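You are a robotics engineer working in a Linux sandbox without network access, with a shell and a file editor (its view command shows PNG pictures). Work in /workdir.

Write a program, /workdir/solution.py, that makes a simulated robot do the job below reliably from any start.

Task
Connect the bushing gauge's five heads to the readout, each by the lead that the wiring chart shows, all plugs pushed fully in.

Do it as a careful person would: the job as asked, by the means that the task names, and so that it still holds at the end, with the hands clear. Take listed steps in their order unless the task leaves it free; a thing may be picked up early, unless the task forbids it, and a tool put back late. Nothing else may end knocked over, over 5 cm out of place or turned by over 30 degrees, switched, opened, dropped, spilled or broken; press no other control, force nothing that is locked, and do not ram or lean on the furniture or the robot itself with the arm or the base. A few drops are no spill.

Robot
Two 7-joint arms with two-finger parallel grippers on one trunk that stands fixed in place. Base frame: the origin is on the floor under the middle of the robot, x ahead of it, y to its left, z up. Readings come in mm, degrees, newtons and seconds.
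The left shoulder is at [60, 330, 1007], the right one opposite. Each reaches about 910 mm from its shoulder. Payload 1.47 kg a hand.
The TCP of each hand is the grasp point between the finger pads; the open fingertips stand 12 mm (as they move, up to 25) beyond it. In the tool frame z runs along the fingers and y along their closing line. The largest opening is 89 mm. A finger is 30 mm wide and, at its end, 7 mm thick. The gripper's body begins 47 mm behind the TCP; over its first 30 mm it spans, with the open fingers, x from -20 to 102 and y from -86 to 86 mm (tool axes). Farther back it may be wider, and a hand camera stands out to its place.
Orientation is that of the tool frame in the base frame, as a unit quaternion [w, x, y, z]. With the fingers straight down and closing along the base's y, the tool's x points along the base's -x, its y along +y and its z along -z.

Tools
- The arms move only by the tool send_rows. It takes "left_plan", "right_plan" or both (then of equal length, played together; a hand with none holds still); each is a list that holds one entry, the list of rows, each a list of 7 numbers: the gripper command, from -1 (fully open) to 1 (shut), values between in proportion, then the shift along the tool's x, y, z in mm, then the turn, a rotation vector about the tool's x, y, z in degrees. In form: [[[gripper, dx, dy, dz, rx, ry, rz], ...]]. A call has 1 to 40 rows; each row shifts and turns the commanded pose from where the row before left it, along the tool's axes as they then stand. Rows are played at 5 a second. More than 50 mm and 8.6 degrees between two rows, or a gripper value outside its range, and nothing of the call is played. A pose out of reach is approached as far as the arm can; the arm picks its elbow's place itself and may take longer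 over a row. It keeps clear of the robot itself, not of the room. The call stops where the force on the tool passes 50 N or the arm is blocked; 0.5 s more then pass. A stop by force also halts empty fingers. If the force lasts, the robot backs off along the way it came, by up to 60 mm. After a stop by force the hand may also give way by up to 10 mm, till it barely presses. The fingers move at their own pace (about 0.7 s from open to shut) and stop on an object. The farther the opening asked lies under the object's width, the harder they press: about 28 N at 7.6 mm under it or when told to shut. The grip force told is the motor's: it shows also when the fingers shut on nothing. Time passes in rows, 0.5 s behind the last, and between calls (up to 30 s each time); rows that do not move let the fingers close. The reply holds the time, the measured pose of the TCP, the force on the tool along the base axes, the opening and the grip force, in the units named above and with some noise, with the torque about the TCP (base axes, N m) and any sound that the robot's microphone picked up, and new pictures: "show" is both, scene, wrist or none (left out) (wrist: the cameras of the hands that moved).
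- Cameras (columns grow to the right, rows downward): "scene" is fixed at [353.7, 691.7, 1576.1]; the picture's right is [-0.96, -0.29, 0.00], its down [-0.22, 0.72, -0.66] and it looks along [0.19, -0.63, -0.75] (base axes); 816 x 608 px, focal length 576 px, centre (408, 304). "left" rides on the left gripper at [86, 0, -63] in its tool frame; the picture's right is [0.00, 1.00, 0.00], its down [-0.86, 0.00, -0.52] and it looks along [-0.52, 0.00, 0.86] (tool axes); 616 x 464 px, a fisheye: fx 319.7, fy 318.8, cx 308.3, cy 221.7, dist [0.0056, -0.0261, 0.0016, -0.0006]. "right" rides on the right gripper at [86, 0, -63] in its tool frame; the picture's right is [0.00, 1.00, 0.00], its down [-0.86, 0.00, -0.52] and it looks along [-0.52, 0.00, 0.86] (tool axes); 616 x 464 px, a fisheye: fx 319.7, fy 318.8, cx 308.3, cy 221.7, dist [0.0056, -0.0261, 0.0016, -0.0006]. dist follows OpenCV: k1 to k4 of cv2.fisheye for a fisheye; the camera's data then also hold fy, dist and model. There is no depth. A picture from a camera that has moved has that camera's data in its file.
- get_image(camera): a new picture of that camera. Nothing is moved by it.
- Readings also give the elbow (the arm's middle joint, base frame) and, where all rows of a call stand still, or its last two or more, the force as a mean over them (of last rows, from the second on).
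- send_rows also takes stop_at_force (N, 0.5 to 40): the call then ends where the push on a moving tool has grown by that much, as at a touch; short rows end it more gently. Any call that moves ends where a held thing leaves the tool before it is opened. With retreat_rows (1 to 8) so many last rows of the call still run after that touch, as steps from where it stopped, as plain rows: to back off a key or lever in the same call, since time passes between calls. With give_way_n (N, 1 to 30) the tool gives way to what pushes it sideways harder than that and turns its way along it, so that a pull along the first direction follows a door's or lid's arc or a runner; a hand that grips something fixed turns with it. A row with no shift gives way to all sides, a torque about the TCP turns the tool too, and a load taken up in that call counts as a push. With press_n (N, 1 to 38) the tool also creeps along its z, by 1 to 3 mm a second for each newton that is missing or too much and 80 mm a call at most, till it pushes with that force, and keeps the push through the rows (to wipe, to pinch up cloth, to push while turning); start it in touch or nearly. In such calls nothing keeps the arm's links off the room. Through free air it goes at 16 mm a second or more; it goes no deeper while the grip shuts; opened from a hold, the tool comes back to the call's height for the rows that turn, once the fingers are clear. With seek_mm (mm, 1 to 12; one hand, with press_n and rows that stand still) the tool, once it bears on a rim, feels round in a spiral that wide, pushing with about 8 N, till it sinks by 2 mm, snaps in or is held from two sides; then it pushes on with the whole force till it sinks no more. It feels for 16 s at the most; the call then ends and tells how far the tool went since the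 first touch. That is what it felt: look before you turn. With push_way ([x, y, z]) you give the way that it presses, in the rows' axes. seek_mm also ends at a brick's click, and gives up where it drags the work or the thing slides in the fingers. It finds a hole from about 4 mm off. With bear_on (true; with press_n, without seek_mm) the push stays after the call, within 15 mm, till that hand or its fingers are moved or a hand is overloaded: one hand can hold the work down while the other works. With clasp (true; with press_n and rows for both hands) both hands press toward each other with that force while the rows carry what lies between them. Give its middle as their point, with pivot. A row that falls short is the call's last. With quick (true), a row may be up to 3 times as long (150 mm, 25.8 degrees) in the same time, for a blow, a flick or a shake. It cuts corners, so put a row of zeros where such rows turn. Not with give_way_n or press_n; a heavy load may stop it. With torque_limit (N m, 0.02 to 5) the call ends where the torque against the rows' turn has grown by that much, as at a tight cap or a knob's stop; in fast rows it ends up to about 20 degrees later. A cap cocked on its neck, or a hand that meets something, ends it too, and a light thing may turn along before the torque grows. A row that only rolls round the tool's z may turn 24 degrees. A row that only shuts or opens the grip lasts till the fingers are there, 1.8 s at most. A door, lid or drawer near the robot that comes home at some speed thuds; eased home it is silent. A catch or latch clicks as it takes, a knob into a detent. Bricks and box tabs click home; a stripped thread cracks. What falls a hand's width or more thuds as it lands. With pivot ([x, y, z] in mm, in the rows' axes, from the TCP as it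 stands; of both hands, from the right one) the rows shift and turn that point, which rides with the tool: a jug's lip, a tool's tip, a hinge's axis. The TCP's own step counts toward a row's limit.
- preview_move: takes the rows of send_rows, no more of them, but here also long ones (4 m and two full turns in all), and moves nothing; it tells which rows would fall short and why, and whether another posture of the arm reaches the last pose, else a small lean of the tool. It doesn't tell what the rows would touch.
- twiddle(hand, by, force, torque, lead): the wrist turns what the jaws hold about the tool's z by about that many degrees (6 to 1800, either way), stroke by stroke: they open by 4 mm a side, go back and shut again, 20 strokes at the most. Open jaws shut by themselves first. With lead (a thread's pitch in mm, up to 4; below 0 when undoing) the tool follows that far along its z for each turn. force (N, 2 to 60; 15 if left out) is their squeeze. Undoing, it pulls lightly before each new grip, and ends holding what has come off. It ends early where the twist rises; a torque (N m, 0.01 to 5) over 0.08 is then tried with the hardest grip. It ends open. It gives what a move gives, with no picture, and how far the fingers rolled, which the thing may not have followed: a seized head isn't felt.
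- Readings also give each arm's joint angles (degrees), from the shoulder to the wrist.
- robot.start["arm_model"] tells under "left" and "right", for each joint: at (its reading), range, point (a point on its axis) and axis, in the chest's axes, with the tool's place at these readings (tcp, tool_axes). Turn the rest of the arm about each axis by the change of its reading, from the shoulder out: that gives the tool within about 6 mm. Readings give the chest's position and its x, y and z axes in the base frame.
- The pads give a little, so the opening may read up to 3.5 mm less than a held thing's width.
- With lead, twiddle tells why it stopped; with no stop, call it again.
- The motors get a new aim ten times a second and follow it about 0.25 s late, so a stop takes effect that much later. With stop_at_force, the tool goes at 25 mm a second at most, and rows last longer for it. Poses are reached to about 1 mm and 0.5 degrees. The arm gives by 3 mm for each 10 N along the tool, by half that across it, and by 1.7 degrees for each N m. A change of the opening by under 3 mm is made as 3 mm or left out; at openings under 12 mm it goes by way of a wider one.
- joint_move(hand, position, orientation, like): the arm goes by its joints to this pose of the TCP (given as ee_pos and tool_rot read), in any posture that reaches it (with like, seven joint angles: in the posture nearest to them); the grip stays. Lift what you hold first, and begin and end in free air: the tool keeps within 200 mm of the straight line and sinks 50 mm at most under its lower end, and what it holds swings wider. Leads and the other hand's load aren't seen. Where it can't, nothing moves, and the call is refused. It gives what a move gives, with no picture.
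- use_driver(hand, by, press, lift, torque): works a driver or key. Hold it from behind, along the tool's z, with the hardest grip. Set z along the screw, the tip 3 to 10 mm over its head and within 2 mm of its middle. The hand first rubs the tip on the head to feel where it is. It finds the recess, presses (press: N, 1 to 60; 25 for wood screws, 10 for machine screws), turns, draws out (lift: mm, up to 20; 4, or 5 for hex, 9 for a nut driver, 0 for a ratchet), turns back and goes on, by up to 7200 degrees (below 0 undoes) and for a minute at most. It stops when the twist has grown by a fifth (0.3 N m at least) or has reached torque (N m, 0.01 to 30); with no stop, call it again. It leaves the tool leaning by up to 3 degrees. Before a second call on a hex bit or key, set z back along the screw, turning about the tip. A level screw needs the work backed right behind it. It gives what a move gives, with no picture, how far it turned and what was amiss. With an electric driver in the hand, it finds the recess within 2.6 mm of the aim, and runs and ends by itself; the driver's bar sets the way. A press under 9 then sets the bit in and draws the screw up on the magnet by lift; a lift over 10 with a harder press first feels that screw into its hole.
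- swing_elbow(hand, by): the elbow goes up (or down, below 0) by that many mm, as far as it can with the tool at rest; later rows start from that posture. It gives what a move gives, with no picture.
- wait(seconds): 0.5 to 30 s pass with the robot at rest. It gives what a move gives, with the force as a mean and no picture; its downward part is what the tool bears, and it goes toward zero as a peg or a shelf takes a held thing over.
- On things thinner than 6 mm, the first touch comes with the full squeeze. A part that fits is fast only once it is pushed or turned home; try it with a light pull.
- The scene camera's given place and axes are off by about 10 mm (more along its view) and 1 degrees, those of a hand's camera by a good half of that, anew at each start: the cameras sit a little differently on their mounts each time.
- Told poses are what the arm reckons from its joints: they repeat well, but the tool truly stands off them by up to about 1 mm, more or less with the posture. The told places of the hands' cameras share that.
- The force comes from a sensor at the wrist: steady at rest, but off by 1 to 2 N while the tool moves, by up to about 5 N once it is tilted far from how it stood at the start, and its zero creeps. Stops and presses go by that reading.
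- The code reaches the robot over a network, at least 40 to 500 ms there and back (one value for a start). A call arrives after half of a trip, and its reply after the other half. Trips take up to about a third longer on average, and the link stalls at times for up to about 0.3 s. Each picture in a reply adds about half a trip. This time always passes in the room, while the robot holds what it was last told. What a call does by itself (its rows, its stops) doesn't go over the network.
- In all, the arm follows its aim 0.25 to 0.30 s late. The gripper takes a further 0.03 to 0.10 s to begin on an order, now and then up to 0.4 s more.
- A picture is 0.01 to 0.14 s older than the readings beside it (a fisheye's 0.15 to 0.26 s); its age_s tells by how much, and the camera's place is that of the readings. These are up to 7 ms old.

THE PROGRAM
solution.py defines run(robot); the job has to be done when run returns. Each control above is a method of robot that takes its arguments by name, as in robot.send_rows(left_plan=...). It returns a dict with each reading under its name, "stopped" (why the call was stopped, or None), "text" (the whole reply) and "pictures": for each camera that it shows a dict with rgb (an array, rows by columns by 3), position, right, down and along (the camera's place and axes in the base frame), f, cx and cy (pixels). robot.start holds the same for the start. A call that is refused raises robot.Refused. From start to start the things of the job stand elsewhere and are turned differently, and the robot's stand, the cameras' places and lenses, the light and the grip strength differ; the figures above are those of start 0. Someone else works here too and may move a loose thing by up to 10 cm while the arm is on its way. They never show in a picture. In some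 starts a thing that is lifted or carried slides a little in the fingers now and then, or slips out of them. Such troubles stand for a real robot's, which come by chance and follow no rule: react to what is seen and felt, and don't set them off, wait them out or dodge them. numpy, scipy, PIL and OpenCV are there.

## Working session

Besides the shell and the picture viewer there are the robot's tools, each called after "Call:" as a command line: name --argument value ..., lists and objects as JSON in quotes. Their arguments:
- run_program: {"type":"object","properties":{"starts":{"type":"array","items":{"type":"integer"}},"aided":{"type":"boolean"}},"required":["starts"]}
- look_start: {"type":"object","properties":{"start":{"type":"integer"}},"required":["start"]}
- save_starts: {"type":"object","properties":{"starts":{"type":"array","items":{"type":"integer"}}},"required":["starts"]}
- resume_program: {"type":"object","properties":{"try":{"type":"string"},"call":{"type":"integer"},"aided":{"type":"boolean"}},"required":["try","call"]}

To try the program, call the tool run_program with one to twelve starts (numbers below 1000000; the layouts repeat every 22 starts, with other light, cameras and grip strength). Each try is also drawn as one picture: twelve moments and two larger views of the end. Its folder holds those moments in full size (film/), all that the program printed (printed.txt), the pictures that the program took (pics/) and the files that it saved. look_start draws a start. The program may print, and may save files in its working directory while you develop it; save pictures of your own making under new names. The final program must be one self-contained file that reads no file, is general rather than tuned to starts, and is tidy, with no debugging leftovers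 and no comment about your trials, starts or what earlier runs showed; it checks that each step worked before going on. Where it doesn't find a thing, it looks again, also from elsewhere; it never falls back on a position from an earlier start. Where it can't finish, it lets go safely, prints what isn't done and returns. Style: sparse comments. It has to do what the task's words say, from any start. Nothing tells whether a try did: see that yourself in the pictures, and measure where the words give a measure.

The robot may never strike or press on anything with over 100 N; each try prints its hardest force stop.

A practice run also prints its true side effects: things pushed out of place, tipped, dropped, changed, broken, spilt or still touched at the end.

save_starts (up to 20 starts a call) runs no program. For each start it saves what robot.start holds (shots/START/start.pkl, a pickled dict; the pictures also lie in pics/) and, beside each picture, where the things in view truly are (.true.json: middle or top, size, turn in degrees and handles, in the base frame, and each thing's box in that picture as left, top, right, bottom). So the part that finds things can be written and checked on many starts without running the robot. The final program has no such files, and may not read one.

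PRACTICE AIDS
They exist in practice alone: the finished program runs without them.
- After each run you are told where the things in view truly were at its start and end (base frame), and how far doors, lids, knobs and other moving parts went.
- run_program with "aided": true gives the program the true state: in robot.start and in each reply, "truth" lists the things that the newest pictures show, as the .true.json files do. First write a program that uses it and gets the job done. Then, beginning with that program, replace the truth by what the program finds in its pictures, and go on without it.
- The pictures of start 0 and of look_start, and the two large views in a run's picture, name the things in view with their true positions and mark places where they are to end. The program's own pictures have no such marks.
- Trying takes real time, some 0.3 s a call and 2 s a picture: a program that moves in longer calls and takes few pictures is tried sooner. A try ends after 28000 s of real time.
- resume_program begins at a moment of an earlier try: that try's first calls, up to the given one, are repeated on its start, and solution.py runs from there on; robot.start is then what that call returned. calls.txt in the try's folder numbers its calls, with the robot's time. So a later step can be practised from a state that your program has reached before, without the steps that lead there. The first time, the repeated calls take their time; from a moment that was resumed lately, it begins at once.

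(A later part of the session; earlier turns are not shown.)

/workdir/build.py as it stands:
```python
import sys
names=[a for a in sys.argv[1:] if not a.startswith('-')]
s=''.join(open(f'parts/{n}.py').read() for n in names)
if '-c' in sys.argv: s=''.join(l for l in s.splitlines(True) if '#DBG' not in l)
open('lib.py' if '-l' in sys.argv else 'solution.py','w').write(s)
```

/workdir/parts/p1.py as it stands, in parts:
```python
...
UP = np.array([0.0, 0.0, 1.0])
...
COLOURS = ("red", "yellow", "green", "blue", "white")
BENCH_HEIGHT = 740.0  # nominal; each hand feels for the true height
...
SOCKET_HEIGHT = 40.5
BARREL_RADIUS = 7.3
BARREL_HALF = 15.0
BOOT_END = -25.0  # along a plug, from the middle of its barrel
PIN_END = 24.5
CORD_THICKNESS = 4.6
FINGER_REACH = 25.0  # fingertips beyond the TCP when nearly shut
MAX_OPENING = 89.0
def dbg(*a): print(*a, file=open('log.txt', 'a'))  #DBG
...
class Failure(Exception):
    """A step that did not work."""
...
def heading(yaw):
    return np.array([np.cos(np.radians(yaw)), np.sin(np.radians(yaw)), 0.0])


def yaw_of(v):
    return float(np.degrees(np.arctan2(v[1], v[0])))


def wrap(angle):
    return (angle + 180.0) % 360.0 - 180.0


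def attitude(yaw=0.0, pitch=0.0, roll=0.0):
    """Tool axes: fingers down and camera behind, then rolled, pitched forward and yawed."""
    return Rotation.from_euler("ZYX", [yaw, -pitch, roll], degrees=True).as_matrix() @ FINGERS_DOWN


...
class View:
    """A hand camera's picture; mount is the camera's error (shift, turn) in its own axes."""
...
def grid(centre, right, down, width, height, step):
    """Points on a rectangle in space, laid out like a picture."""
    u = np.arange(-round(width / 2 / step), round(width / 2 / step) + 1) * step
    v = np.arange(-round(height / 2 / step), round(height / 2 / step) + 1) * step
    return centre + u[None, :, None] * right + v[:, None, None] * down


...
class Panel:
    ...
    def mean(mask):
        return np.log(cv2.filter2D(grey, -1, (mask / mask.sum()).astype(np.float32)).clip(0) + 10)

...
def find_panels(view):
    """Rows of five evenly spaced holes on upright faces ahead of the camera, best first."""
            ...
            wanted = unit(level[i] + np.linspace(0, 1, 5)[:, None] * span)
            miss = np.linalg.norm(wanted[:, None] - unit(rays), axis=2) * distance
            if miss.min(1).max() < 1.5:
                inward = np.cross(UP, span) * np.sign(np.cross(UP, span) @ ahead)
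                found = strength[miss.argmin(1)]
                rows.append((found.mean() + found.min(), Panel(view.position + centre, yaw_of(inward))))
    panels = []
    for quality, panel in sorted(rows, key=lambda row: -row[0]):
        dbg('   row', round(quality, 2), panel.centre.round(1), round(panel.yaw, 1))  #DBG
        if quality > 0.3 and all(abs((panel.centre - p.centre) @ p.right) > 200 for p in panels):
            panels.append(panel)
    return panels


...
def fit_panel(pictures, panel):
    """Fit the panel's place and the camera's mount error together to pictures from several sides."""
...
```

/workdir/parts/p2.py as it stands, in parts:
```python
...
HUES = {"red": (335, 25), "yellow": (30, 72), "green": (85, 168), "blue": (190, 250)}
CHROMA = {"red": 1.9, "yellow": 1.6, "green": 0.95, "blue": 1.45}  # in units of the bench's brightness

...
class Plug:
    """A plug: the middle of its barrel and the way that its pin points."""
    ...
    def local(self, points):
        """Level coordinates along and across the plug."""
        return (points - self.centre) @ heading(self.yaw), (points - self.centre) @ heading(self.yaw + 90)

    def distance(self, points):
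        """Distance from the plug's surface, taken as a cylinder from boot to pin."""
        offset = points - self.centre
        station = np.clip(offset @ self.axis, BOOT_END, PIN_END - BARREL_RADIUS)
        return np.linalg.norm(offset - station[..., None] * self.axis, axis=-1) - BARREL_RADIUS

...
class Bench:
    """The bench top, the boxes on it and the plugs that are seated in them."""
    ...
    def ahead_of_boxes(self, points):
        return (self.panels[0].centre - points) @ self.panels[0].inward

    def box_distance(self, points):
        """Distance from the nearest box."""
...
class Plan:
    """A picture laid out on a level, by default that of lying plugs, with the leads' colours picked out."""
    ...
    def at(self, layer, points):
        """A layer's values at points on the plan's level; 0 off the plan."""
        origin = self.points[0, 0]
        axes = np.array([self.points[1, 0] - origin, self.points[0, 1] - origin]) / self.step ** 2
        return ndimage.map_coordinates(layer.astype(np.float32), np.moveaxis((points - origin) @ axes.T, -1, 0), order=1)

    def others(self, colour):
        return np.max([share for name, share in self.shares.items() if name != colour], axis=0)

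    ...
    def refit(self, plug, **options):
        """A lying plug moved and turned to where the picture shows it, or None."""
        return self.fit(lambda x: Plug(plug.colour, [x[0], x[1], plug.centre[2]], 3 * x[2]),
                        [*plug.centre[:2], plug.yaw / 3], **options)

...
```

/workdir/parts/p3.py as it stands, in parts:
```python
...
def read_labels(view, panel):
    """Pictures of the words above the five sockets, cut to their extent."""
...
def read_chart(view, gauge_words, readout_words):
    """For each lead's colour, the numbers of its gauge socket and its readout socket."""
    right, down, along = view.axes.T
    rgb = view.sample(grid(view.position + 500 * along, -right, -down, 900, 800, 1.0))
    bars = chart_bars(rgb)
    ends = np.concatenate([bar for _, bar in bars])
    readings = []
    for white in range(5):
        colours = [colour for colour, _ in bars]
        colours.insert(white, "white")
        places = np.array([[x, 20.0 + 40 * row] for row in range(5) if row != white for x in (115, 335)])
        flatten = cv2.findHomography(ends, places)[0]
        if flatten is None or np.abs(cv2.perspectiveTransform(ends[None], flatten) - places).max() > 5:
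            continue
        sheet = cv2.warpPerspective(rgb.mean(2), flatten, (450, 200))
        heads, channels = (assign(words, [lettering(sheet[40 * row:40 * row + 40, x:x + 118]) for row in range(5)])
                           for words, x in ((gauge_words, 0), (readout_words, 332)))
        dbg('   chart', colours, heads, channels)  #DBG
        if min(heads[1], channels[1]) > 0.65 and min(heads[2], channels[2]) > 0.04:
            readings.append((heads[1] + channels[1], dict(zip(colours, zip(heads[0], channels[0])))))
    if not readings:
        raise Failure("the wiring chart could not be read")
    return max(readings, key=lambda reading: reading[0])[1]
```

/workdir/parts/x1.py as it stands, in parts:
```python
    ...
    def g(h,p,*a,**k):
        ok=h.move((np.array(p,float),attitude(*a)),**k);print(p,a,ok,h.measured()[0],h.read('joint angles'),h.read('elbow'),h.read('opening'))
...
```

View /workdir/v/a.png

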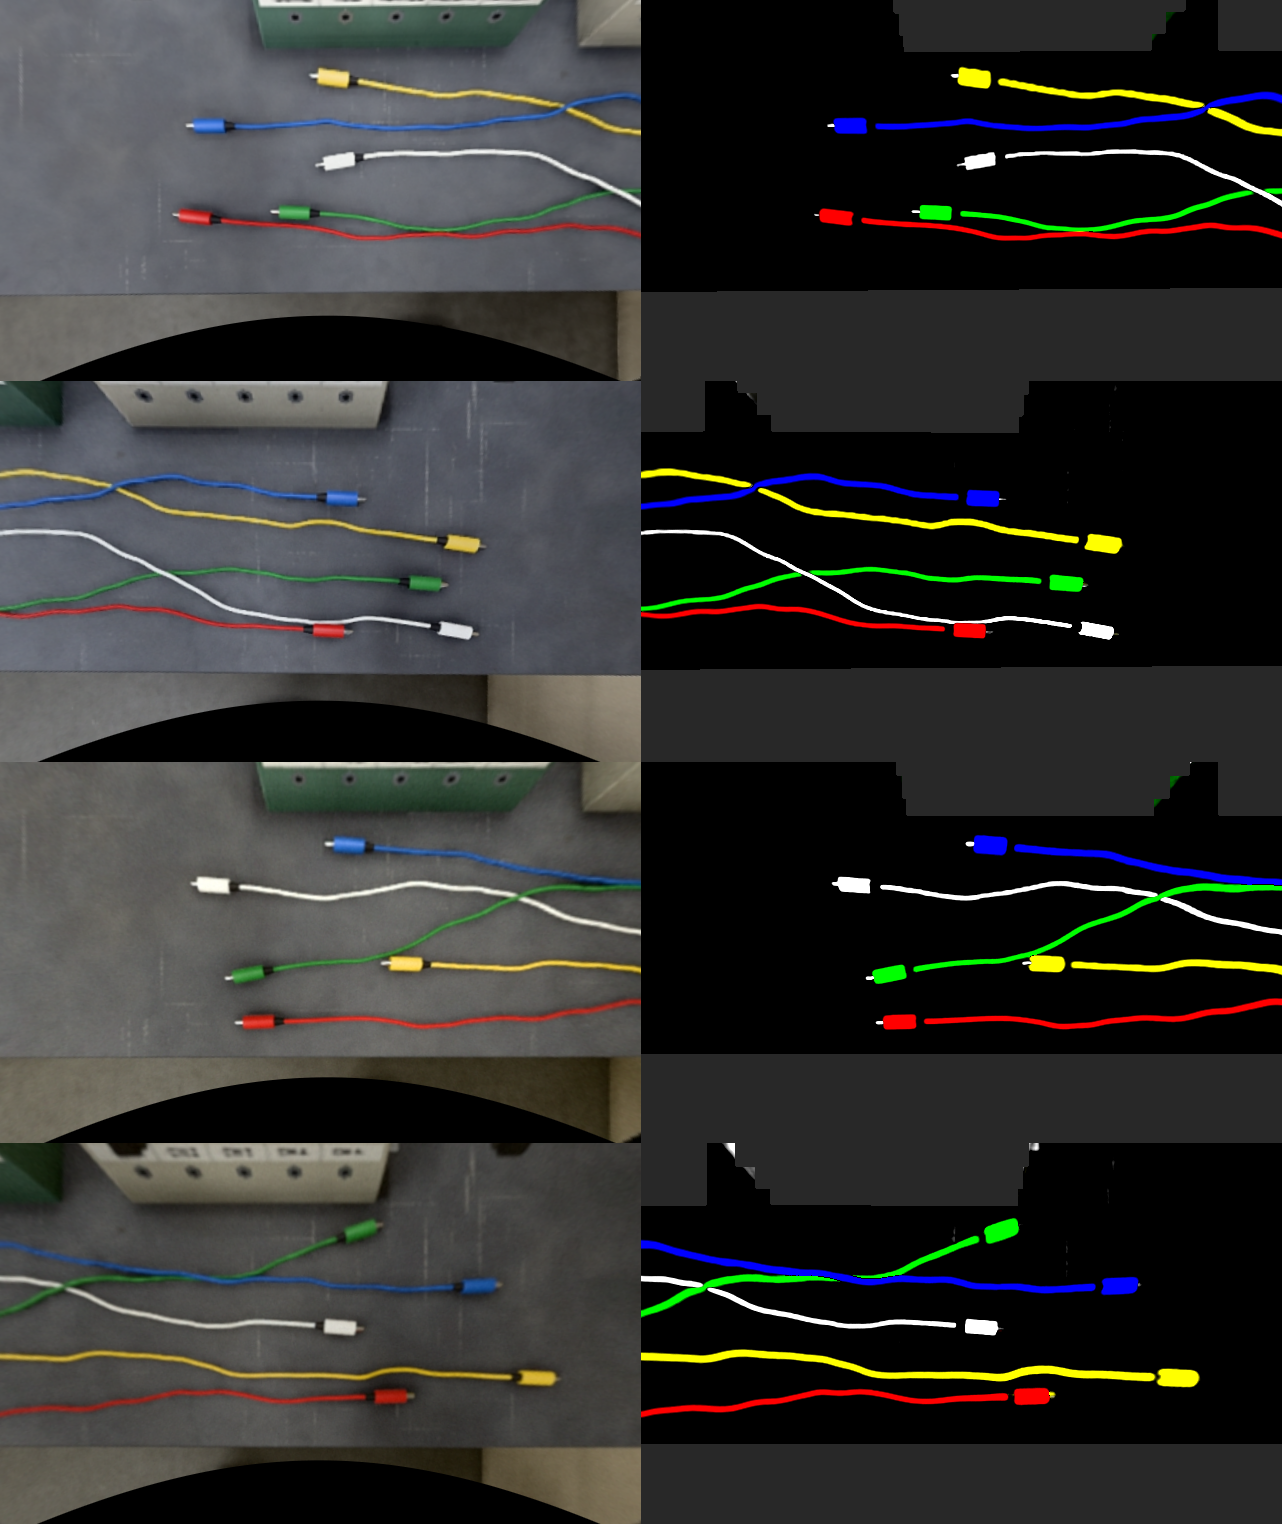

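```bash
cd /workdir && sed -i 's/"yellow": 1.6, "green": 0.95/"yellow": 2.0, "green": 0.95/' parts/p2.py && python - <<'E'
s=open('parts/p3.py').read()
s=s.replace("for x in (115, 335)]","for x in (125, 345)]").replace("flatten, (450, 200))","flatten, (470, 200))").replace("x:x + 118]","x:x + 128]").replace("(readout_words, 332)","(readout_words, 342)")
s=s.replace("sheet = cv2.warpPerspective(rgb.mean(2), flatten, (470, 200))","sheet = cv2.GaussianBlur(cv2.warpPerspective(rgb.mean(2), flatten, (470, 200)), (0, 0), 1.0)")
s=s.replace("zip(heads[0], channels[0])","zip(heads[0].tolist(), channels[0].tolist())")
open('parts/p3.py','w').write(s)
s=open('parts/p1.py').read()
s=s.replace("quality > 0.3 and","quality > 0.6 and")
s=s.replace("        dbg('   row', round(quality, 2), panel.centre.round(1), round(panel.yaw, 1))  #DBG\n","")
s=s.replace("            panels.append(panel)\n","            panels.append(panel)\n            dbg('   row', round(quality, 2), panel.centre.round(1), round(panel.yaw, 1))  #DBG\n")
open('parts/p1.py','w').write(s)
E
cat > parts/p2b.py <<'E'


# ---------------------------------------------------------------- grasps

GRIP_OFFSET = -8.0  # fingers this far back on the barrel stay clear of the box when the plug is home
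FINGER_HALF_WIDTH = 15.0
FINGER_THICKNESS = 7.0


def hand_hull(opening):
    """Points on the outside of the gripper, in tool axes."""
    back = np.arange(0.0, 73.0, 4.0)
    half = opening / 2 + np.interp(back, [0, 55, 59, 72], [FINGER_THICKNESS, 37, 47, 52])
    fingers = [(x, side * y, FINGER_REACH - b) for b, y in zip(back, half) for side in (-1, 1) for x in (-15, 0, 15)]
    return np.array(fingers + [(x, y, -45) for x in (-20, 20, 60, 102) for y in (-45, 0, 45)])


class Grasp:
    """A pose for the open fingers round a lying plug. The hand may lean aside, or stay above a cord."""

    def __init__(self, plug, offset=GRIP_OFFSET, lean=0.0, opening=22.0, raised=0.0):
        self.plug, self.offset, self.lean, self.opening, self.raised = plug, offset, lean, opening, raised
        self.axes = attitude(plug.yaw, 0, lean)
        tips = raised + (opening / 2 + FINGER_THICKNESS) * abs(np.sin(np.radians(lean)))
        self.depth = (BARREL_RADIUS - tips) / np.cos(np.radians(lean))
        self.position = plug.centre + offset * plug.axis + (self.depth - FINGER_REACH) * self.axes[:, 2]
        self.firm = self.depth > 4.5 and abs(offset - GRIP_OFFSET) < 3

    def on(self, plug):
        return Grasp(plug, self.offset, self.lean, self.opening, self.raised)

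    def pose(self, back=0.0):
        return self.position - back * self.axes[:, 2], self.axes

    def clearance(self, bench):
        return bench.clearance(self.position + hand_hull(self.opening) @ self.axes.T)

    def footprint(self):
        """Points on the level of the plug that the fingers land on and sweep over."""
        along = self.offset + np.arange(-FINGER_HALF_WIDTH - 1, FINGER_HALF_WIDTH + 2)
        across = np.arange(BARREL_RADIUS + 1, self.opening / 2 + FINGER_THICKNESS + 1.5)
        across = np.r_[-across, across]
        return self.plug.centre + along[:, None, None] * self.plug.axis + across[:, None] * heading(self.plug.yaw + 90)


class Clutter:
    """What lies round a plug: cords, other plugs, and cords that cross over it."""

    def __init__(self, plan, plug):
        self.plan = plan
        along, across = plug.local(plan.points)
        itself = (along > -50) & (along < PIN_END + 4) & (np.abs(across) < BARREL_RADIUS + 4)
        self.cords = np.maximum(plan.others(plug.colour), plan.shares[plug.colour] * ~itself) > 0.5
        self.cords &= ~((along > BARREL_HALF - 2) & (along < PIN_END + 4) & (np.abs(across) < 4))
        self.plugs = np.zeros_like(self.cords)
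        for colour in COLOURS:
            for other in plan.plugs(colour):
                if np.linalg.norm(other.centre - plug.centre) > 10:
                    self.plugs |= other.distance(plan.points) < 0
        on_top = self.cords & (along > BOOT_END) & (along < BARREL_HALF) & (np.abs(across) < 4)
        self.crossing = np.zeros_like(self.cords)
        if on_top.sum() * plan.step ** 2 > 12:
            self.crossing = self.cords & (ndimage.distance_transform_edt(~on_top) * plan.step < 25)

    def area(self, layer, grasp):
        return float(self.plan.at(layer, grasp.footprint()).sum())


def choose_grasp(clutter, plug, bench):
    """The best way to take hold of a lying plug, and its cost."""
    options = []
    for offset, opening in itertools.product((GRIP_OFFSET, -4, -12, 0, -16, 5, -20, 10, 15, 19), (22, 19)):
        leans = sorted(np.arange(-35, 36, 5), key=abs)
        grasp = next((g for g in (Grasp(plug, offset, lean, opening) for lean in leans) if g.clearance(bench) > 3), None)
        if grasp is None:
            continue
        cost = 0.1 * abs(offset - GRIP_OFFSET) + 0.1 * abs(grasp.lean) + 0.1 * (22 - opening)
        cost += 0.5 * clutter.area(clutter.plugs, grasp) + 0.2 * clutter.area(clutter.crossing, grasp)
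        cords = clutter.area(clutter.cords, grasp)
        if cords > 6:
            cost += 2 + 0.002 * cords
            if abs(grasp.lean) <= 10:
                grasp = Grasp(plug, offset, grasp.lean, opening, CORD_THICKNESS)
        options.append((cost, grasp))
    if not options:
        raise Failure(f"there is no room for the fingers at the {plug.colour} plug")
    return min(options, key=lambda option: option[0])


def clear_spot(clutter, plug, bench, natural_yaw):
    """A place nearby where the plug can lie free, so that upright fingers get a firm grip."""
    plan = clutter.plan
    room = ndimage.distance_transform_edt(plan.seen & ~clutter.cords & ~clutter.plugs) * plan.step
    spots = []
    for turn in (0, -20, 20, -40, 40):
        yaw = plug.yaw + turn
        centres = grid(plug.centre, heading(yaw), heading(yaw + 90), 180, 220, 5).reshape(-1, 3)
        free = plan.at(room, centres[:, None] + np.arange(-30, 21, 5)[:, None] * heading(yaw)).min(1)
        shift = centres - plug.centre
        cost = (0.02 * np.linalg.norm(shift, axis=1) + 0.02 * (shift @ plug.axis).clip(0) + 0.01 * abs(turn)
                + 0.005 * abs(wrap(yaw - natural_yaw)) + 0.4 * (25 - free).clip(0))
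        spots += [(c, centre, yaw) for c, centre in zip(cost, centres)
                  if bench.box_distance(centre) > 50 and bench.ahead_of_boxes(centre) < bench.FRONT - 30]
    for _, centre, yaw in sorted(spots, key=lambda spot: spot[0]):
        spot = Plug(plug.colour, centre, yaw)
        if Grasp(spot).clearance(bench) > 8:
            return spot
    raise Failure(f"there is no clear place for the {plug.colour} plug")
E
cat > parts/p4.py <<'E'


# ---------------------------------------------------------------- motion

class Hand:
    """One arm with its gripper and camera. It keeps the commanded pose, from which rows start."""

    CAMERA = np.array([86.0, 0.0, -63.0])
    ELBOW_OUT = [-25, -2, 25, 117, 1, 65, -151]

    def __init__(self, robot, side):
        self.robot, self.side = robot, side
        self.outward = 1 if side == "left" else -1
        self.mount = np.zeros(6)
        self.reply = robot.start
        self.position, self.axes = self.measured()
        self.grip = self.command_for(self.read("opening"))

    def read(self, name):
        return np.asarray(self.reply[f"{self.side}_{name}"], float)

    def measured(self):
        return self.read("ee_pos"), Rotation.from_quat(np.roll(self.read("tool_rot"), -1)).as_matrix()

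    @staticmethod
    def command_for(opening):
        return float(np.clip(1 - 2 * opening / MAX_OPENING, -1, 1))

    def reachable_yaw(self, yaw):
        """The yaw counted the way that this wrist can turn."""
        return self.outward * ((self.outward * yaw + 40) % 360 - 40)

    def send(self, rows, **options):
        self.reply = self.robot.send_rows(**{f"{self.side}_plan": [rows]}, **options)
        return self.reply["stopped"]

    def still(self, count):
        return [[self.grip, 0, 0, 0, 0, 0, 0] for _ in range(count)]

    def rows_to(self, poses, step):
        rows, position, axes = [], self.position, self.axes
        for goal, goal_axes in poses:
            start, end = (self.reachable_yaw(yaw_of(a[:, 1]) - 90) for a in (axes, goal_axes))
            tilts = [Rotation.from_euler("z", -yaw, degrees=True) * Rotation.from_matrix(a)
                     for yaw, a in ((start, axes), (end, goal_axes))]
            tilt = (tilts[0].inv() * tilts[1]).as_rotvec(degrees=True)
            count = int(max(np.linalg.norm(goal - position) / step, (abs(end - start) + np.linalg.norm(tilt)) / 8.0)) + 1
            shift = (goal - position) / count
            for share in np.arange(1, count + 1) / count:
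                turned = (Rotation.from_euler("z", start + share * (end - start), degrees=True) * tilts[0]
                          * Rotation.from_rotvec(share * tilt, degrees=True)).as_matrix()
                turn = Rotation.from_matrix(axes.T @ turned).as_rotvec(degrees=True)
                rows.append([self.grip, *map(float, axes.T @ shift), *map(float, turn)])
                axes = turned
            position = goal
        return rows

    def move(self, *poses, step=40.0, settle=1, **options):
        """Go straight through poses (position, axes). Returns whether the call ran to its end."""
        rows = self.rows_to(poses, step) + self.still(settle)
        for first in range(0, len(rows), 40):
            last = first + 40 >= len(rows)
            stopped = self.send(rows[first:first + 40], **{k: v for k, v in options.items() if last or k != "show"})
            if stopped:
                break
        (position, axes), (now, now_axes) = poses[-1], self.measured()
        dbg('      mv', self.side[0], self.reply['t'], position.round(1), (now - position).round(1), self.read('force'), self.read('opening'), (stopped or '')[:90], 'SNAP' if 'snap' in self.reply['text'] else '')  #DBG
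        astray = np.linalg.norm(now - position) > 4 or Rotation.from_matrix(now_axes.T @ axes).magnitude() > 0.04
        if stopped or (astray and np.linalg.norm(self.read("force")) < 4):
            self.position, self.axes = now, now_axes
            return False
        self.position, self.axes = position, axes
        return True

    def go(self, *poses, **options):
        """Move through free air and make sure that the hand arrived."""
        if self.move(*poses, **options):
            return
        if self.reply["stopped"] or not self.move(poses[-1], **options):
            raise Failure(f"the {self.side} hand did not reach {np.round(poses[-1][0])}")

    def shift(self, by, **options):
        return self.move((self.position + by, self.axes), **options)

    def touch(self, by, force=3.0, step=0.8):
        """Creep on until something pushes back. Returns whether it did."""
        return not self.shift(by, step=step, stop_at_force=force)

    def look(self, *poses, **options):
        """A picture from the last of poses, or from here."""
        if poses:
            self.go(*poses, settle=2, show="wrist", **options)
            return View(self.reply["pictures"][self.side], self.mount)
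        return View(self.robot.get_image(camera=self.side)["pictures"][self.side], self.mount)

    def camera_at(self, position, yaw, pitch=0.0):
        axes = attitude(yaw, pitch)
        return position - axes @ self.CAMERA, axes

    def open_to(self, opening, **options):
        self.grip = self.command_for(opening)
        self.send(self.still(2), **options)
        dbg('      grip', self.reply['t'], opening, self.read('opening'), self.read('finger_force'), self.read('force'))  #DBG

    def rise(self, height):
        if self.position[2] < height:
            self.go((np.array([*self.position[:2], height]), self.axes))

    def park(self):
        """Stand clear above the bench, with the elbow out."""
        self.rise(BENCH_HEIGHT + 180)
        turn = np.roll(Rotation.from_matrix(attitude(30 * self.outward)).as_quat(), 1)
        self.reply = self.robot.joint_move(hand=self.side, position=[500, 350 * self.outward, BENCH_HEIGHT + 240],
                                           orientation=turn.tolist(), like=self.ELBOW_OUT)
        self.position, self.axes = self.measured()
E
cat > parts/p5.py <<'E'


# ---------------------------------------------------------------- the job

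def first_success(action, choices):
    """Try action on each of choices until it works."""
    for choice in choices:
        try:
            return action(choice)
        except Failure as failure:
            dbg('   FAILED', failure)  #DBG
            last = failure
    raise last


class Station:
    """A hand and the box whose sockets it serves."""

    # out from the box, outward, up, yaw, pitch
    CALIBRATION_VIEWS = ((185, 0, 75, 0, 36), (190, -70, 100, 0, 22), (140, 0, 170, 0, 0),
                         (145, 130, 100, 42, 22), (115, 115, 150, 70, 0))
    CARRY_HEIGHT = 85.0

    def __init__(self, hand, name):
        self.hand, self.name = hand, name
        self.panel = self.words = self.bench = None
        self.wanted = {}

    def point(self, out, outward, up):
        return self.panel.point(out, -self.hand.outward * outward, up)

    def calibrate(self, panel):
        """Measure the sockets and the camera's mount from several sides, and read the labels."""
        hand, self.panel = self.hand, panel
        pictures = [hand.look(hand.camera_at(self.point(*place), panel.yaw + hand.outward * yaw, pitch)).picture
                    for *place, yaw, pitch in self.CALIBRATION_VIEWS]
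        self.panel, hand.mount = fit_panel(pictures, panel)
        self.words = read_labels(View(pictures[0], hand.mount), self.panel)

    # ------------------------------------------------------------ finding

    def loose_plugs(self, colours, outward=70, out=220):
        """This side's plug of each colour, as far as one picture from above shows them."""
        hand = self.hand
        hand.rise(self.bench.height + 110)
        view = hand.look(hand.camera_at(self.point(out, outward, 260), self.panel.yaw))
        plan = Plan(view, self.bench, self.point(80, outward, 0), self.panel.yaw, 700, 340, 1.0)
        found = {}
        for colour in colours:
            plugs = plan.plugs(colour)[:2]
            alone = len(plugs) == 1 and not any(p.colour == colour for p in self.bench.seated.values())
            if plugs and not (alone and self.outwardness(plugs[0].centre) < -125
                              and plugs[0].axis @ self.panel.right * hand.outward > 0):
                found[colour] = max(plugs, key=lambda plug: self.outwardness(plug.centre))
        return found

    def outwardness(self, point):
        return (self.panel.centre - point) @ self.panel.right * self.hand.outward

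    def next_colour(self, plugs):
        """The lead to go first, so that seated leads cover as few loose plugs as may be."""
        def harm(first, later):
            socket = self.outwardness(self.panel.sockets[self.wanted[first]])
            beside = self.outwardness(plugs[later].centre) - socket
            cost = 0.2 * (socket > self.outwardness(self.panel.sockets[self.wanted[later]]))
            if beside < 45:
                near = self.bench.ahead_of_boxes(plugs[later].centre) < 75
                cost += 1.0 if not near else 3.0 if beside > -45 else 0.7
            return cost

        return min(itertools.permutations(plugs),
                   key=lambda order: sum(harm(*pair) for pair in itertools.combinations(order, 2)))[0]

    def study(self, plug):
        """Look straight down on a plug; returns it, as it lies now, with what lies round it."""
        hand, bench = self.hand, self.bench
        for _ in range(3):
            eye = plug.centre - self.panel.inward * max(0, 45 - bench.ahead_of_boxes(plug.centre)) + 205 * UP
            yaw = hand.outward * np.clip(hand.outward * hand.reachable_yaw(plug.yaw), 70, 130)
            plan = Plan(hand.look(hand.camera_at(eye, yaw)), bench, plug.centre, 0, 300, 300, 0.8)
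            found = min(plan.plugs(plug.colour), key=lambda p: np.linalg.norm(p.centre - plug.centre), default=None)
            if found is None:
                break
            if np.linalg.norm(found.centre - plug.centre) < 30:
                return found, Clutter(plan, found)
            plug = found
        raise Failure(f"the {plug.colour} plug is not where it was seen")

    def close_up(self, view, plug):
        plan = Plan(view, self.bench, plug.centre, plug.yaw, 120, 140, 0.5)
        found = plan.refit(plug, blurs=(4.0, 2.0, 0.8))
        dbg('    close', None if found is None else (np.round(plug.local(found.centre), 1), round(wrap(found.yaw - plug.yaw), 1), round(found.misfit, 2)))  #DBG
        return found

    # ------------------------------------------------------------ picking up

    def grip(self, grasp):
        """Lower the open fingers round the plug and shut them. Returns how high above the bench they stopped."""
        hand = self.hand
        if not hand.move(grasp.pose(6), step=5, stop_at_force=5):
            raise Failure("the fingers met something on their way down")
        if grasp.raised:
            touched = hand.touch(grasp.position - hand.position)
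        else:
            touched = hand.touch(10 * grasp.axes[:, 2])
        gap = hand.position[2] - grasp.position[2] + grasp.raised
        dbg('    touch', touched, round(gap, 1))  #DBG
        if touched:
            hand.shift(-0.6 * grasp.axes[:, 2], settle=0)
        if gap > 7:
            raise Failure("the fingers landed on something")
        hand.open_to(0)
        return gap

    def holding(self):
        return 9.5 < self.hand.read("opening") < 15.5

    def pick_up(self, plug):
        """Take a plug in a firm, level grip. Returns where its middle lies in the tool's axes."""
        hand = self.hand
        plug, clutter = self.study(plug)
        cost, grasp = choose_grasp(clutter, plug, self.bench)
        dbg('   grasp', plug.centre.round(1), round(plug.yaw), 'cost', round(cost, 1), grasp.offset, grasp.lean, grasp.opening, grasp.raised, round(grasp.depth, 1))  #DBG
        hand.grip = hand.command_for(grasp.opening)
        seen = self.close_up(hand.look(grasp.pose(100), grasp.pose(40)), plug)
        if seen is None or np.linalg.norm(seen.centre - plug.centre) > 7 or abs(wrap(seen.yaw - plug.yaw)) > 12:
            raise Failure(f"the {plug.colour} plug has moved")
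        along, across = plug.local(seen.centre)
        plug = Plug(plug.colour, seen.centre - 0.5 * along * plug.axis, seen.yaw)
        grasp = grasp.on(plug)
        hand.go(grasp.pose(22), settle=0)
        gap = self.grip(grasp)
        if not 4 < hand.read("opening") < 22:
            raise Failure(f"the fingers missed the {plug.colour} plug")
        self.held = hand.axes.T @ (plug.centre - hand.position)
        if not (grasp.firm and gap < 2 and abs(along) < 3 and self.holding()):
            self.regrip(clear_spot(clutter, plug, self.bench, 90 * hand.outward))

    def carried_to(self, centre, axes):
        """The pose that brings the middle of the held plug to centre."""
        return centre - axes @ self.held, axes

    def regrip(self, spot):
        """Lay the held plug on a clear spot and take it again, deep between upright fingers."""
        hand, grasp = self.hand, Grasp(spot, opening=20)
        dbg('   regrip at', spot.centre.round(1), round(spot.yaw))  #DBG
        lifted = hand.position + hand.axes @ self.held
        lifted[2] = max(lifted[2], spot.centre[2] + 20)
        over = np.array([*spot.centre[:2], lifted[2]])
        hand.go(self.carried_to(lifted, hand.axes), self.carried_to(over, hand.axes), self.carried_to(over, grasp.axes),
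                self.carried_to(spot.centre + 8 * UP, grasp.axes), step=12)
        if hand.read("opening") < 4:
            raise Failure(f"the {spot.colour} plug slipped out")
        hand.touch(-14 * UP, force=2.5)
        hand.shift(0.6 * UP, settle=0)
        hand.open_to(grasp.opening, show="wrist")
        expected = Plug(spot.colour, [*(hand.position + hand.axes @ self.held)[:2], spot.centre[2]], spot.yaw)
        plug = self.close_up(View(hand.reply["pictures"][hand.side], hand.mount), expected)
        if plug is None:
            raise Failure(f"the {spot.colour} plug is not between the fingers")
        along, _ = spot.local(plug.centre)
        plug = Plug(spot.colour, spot.centre + along * spot.axis, spot.yaw)
        if self.grip(grasp.on(plug)) > 2 or not self.holding():
            raise Failure(f"the grip on the {spot.colour} plug is not firm")
        self.held = hand.axes.T @ (plug.centre - hand.position)

    # ------------------------------------------------------------ plugging in

    def before(self, socket, standoff, up=0.0):
        """The pose that holds the pin's tip at standoff in front of a socket."""
        return self.carried_to(socket - (PIN_END + standoff) * self.panel.inward + up * UP, attitude(self.panel.yaw))

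    def depth(self, socket):
        """How far the pin's tip is inside the socket, if the plug has not moved in the fingers."""
        position, axes = self.hand.measured()
        return float((position + axes @ self.held - socket) @ self.panel.inward + PIN_END)

    def plug_in(self, colour, socket):
        hand, inward = self.hand, self.panel.inward
        lifted = hand.position + hand.axes @ self.held
        lifted[2] = self.bench.height + self.CARRY_HEIGHT
        hand.go(self.carried_to(lifted, hand.axes), self.before(socket, 25, self.CARRY_HEIGHT - SOCKET_HEIGHT), step=20)
        view = hand.look(self.before(socket, 14, 12), self.before(socket, 7), step=10)
        if not self.holding():
            raise Failure(f"the {colour} plug slipped out")
        hand.touch(18 * inward, force=4)
        dbg('    first touch', round(self.depth(socket), 1))  #DBG
        if self.depth(socket) < 3.5:
            hand.send(hand.still(3), press_n=18, seek_mm=5, push_way=[-1, 0, 0])
            hand.position, hand.axes = hand.measured()
            dbg('    seek', round(self.depth(socket), 1), hand.reply['text'])  #DBG
        else:
            hand.touch(10 * inward, force=16)
        snapped = "snap" in hand.reply["text"]
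        dbg('    pushed', round(self.depth(socket), 1), snapped)  #DBG
        self.ease()
        dbg('    eased', round(self.depth(socket), 1))  #DBG
        if not snapped:
            hand.shift(-20 * inward, step=3)
            raise Failure(f"the {colour} plug did not snap in")
        hand.open_to(22)
        hand.shift(60 * UP, step=15)

    def ease(self):
        """Take the push off the plug."""
        hand = self.hand
        push = -hand.read("force") @ self.panel.inward
        hand.position, hand.axes = hand.position, hand.axes
        hand.shift(-max(push, 0) / 2.6 * self.panel.inward, step=1.5, settle=2)

    def let_go(self):
        """Set down whatever the hand holds and rise."""
        hand = self.hand
        if hand.grip > 0.9 and hand.read("opening") > 2 and hand.position[2] > self.bench.height + 35:
            back = max(0, 110 - self.bench.ahead_of_boxes(hand.position))
            hand.shift(-back * self.panel.inward, step=15)
            hand.touch((self.bench.height + FINGER_REACH - hand.position[2]) * UP, force=4, step=3)
        if hand.grip > 0.9:
            hand.open_to(22)
        hand.shift(-40 * hand.axes[:, 2], step=15)

    def connect_all(self):
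        pending = [c for c in self.wanted if (self.name, self.wanted[c]) not in self.bench.seated]
        for attempt in range(14):
            if not pending:
                break
            try:
                plugs = self.loose_plugs(pending, *[(70, 220), (200, 180), (-80, 180)][attempt % 3 if not plugs else 0]) if attempt else self.loose_plugs(pending)
                if not plugs:
                    continue
                colour = self.next_colour(plugs)
                dbg('==', self.name, colour, self.hand.reply['t'], self.hand.read('joint angles'))  #DBG
                socket = self.panel.sockets[self.wanted[colour]]
                self.pick_up(plugs[colour])
                self.plug_in(colour, socket)
                self.bench.seated[self.name, self.wanted[colour]] = Plug(colour, socket - BARREL_HALF * self.panel.inward, self.panel.yaw)
                pending.remove(colour)
            except Failure as failure:
                dbg('   FAILED', failure)  #DBG
                print(self.name, failure)  #DBG
                self.let_go()
        self.hand.park()
        return pending


def run(robot):
    gauge, readout = Station(Hand(robot, "left"), "gauge"), Station(Hand(robot, "right"), "readout")
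    left, right = gauge.hand, readout.hand
    right.park()
    left.park()
    panels = find_panels(left.look(left.camera_at(np.array([370.0, 200, 930]), 0, 30)))
    gauge.calibrate(max(panels, key=lambda panel: panel.centre[1]))
    left.park()
    panels = find_panels(right.look(right.camera_at(gauge.panel.point(260, 310, 140), gauge.panel.yaw, 28)))
    readout.calibrate(min(panels, key=lambda panel: panel.centre[1]))
    right.rise(1000)
    wiring = read_chart(right.look(right.camera_at(readout.panel.point(40, -60, 240), readout.panel.yaw, 42)), gauge.words, readout.words)
    right.park()
    bench = Bench([gauge.panel, readout.panel])
    for k, station in enumerate((gauge, readout)):
        station.bench = bench
        bench.height = station.panel.centre[2] - SOCKET_HEIGHT
        station.wanted = {colour: sockets[k] for colour, sockets in wiring.items()}
        print(station.name, "left:", station.connect_all())
E
python build.py p1 p2 p2b p3 p4 p5 && python -c "import solution"
```

```text
(no output)
```

Call:
run_program --starts '[1]'

```text
start 1: the program ran to its end; ended at 538 s after 237 calls; force stops 0; side effects: none; picture: runs/012_start1/film.png
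truly, at the start (base frame, mm): yellow lead middle [564.0, 23.0, 743.0]; yellow plug middle [606.0, 314.0, 746.0], turned 169.0 degrees; yellow plug middle [521.0, -268.0, 746.0], turned 7.0 degrees; red lead middle [450.0, 158.0, 743.0]; red plug middle [468.0, 452.0, 746.0], turned -7.0 degrees; red plug middle [434.0, -136.0, 746.0], turned 177.0 degrees; blue lead middle [568.0, 144.0, 743.0]; blue plug middle [559.0, 438.0, 746.0], turned 0.0 degrees; blue plug middle [566.0, -149.0, 746.0], turned 177.0 degrees; white lead middle [488.0, 23.0, 743.0]; white plug middle [523.0, 309.0, 746.0], turned -171.0 degrees; white plug middle [435.0, -262.0, 746.0], turned -9.0 degrees; green lead middle [477.0, 62.0, 743.0]; green plug middle [472.0, 354.0, 746.0], turned 176.0 degrees; green plug middle [482.0, -231.0, 746.0], turned -4.0 degrees; master bushing middle [728.0, 260.0, 831.0], turned -90.0 degrees
truly, at the end (base frame, mm): yellow lead middle [500.0, 165.0, 755.0]; yellow plug middle [625.0, 350.0, 780.0], turned 103.0 degrees; yellow plug middle [624.0, -15.0, 781.0], turned -64.0 degrees; red lead middle [512.0, 101.0, 764.0]; red plug middle [625.0, 305.0, 781.0], turned 149.0 degrees; red plug middle [625.0, -105.0, 781.0], turned 77.0 degrees; blue lead middle [479.0, 149.0, 756.0]; blue plug middle [625.0, 260.0, 780.0], turned -98.0 degrees; blue plug middle [625.0, 30.0, 780.0], turned -89.0 degrees; white lead middle [501.0, 30.0, 759.0]; white plug middle [625.0, 215.0, 780.0], turned 135.0 degrees; white plug middle [625.0, -150.0, 781.0], turned -81.0 degrees; green lead middle [482.0, 64.0, 756.0]; green plug middle [625.0, 170.0, 780.0], turned 99.0 degrees; green plug middle [625.0, -60.0, 780.0], turned -80.0 degrees; master bushing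 middle [728.0, 260.0, 831.0], turned -90.0 degrees
gauge the white plug did not snap in
gauge left: []
readout the green plug did not snap in
readout the red plug is not where it was seen
readout left: []
```

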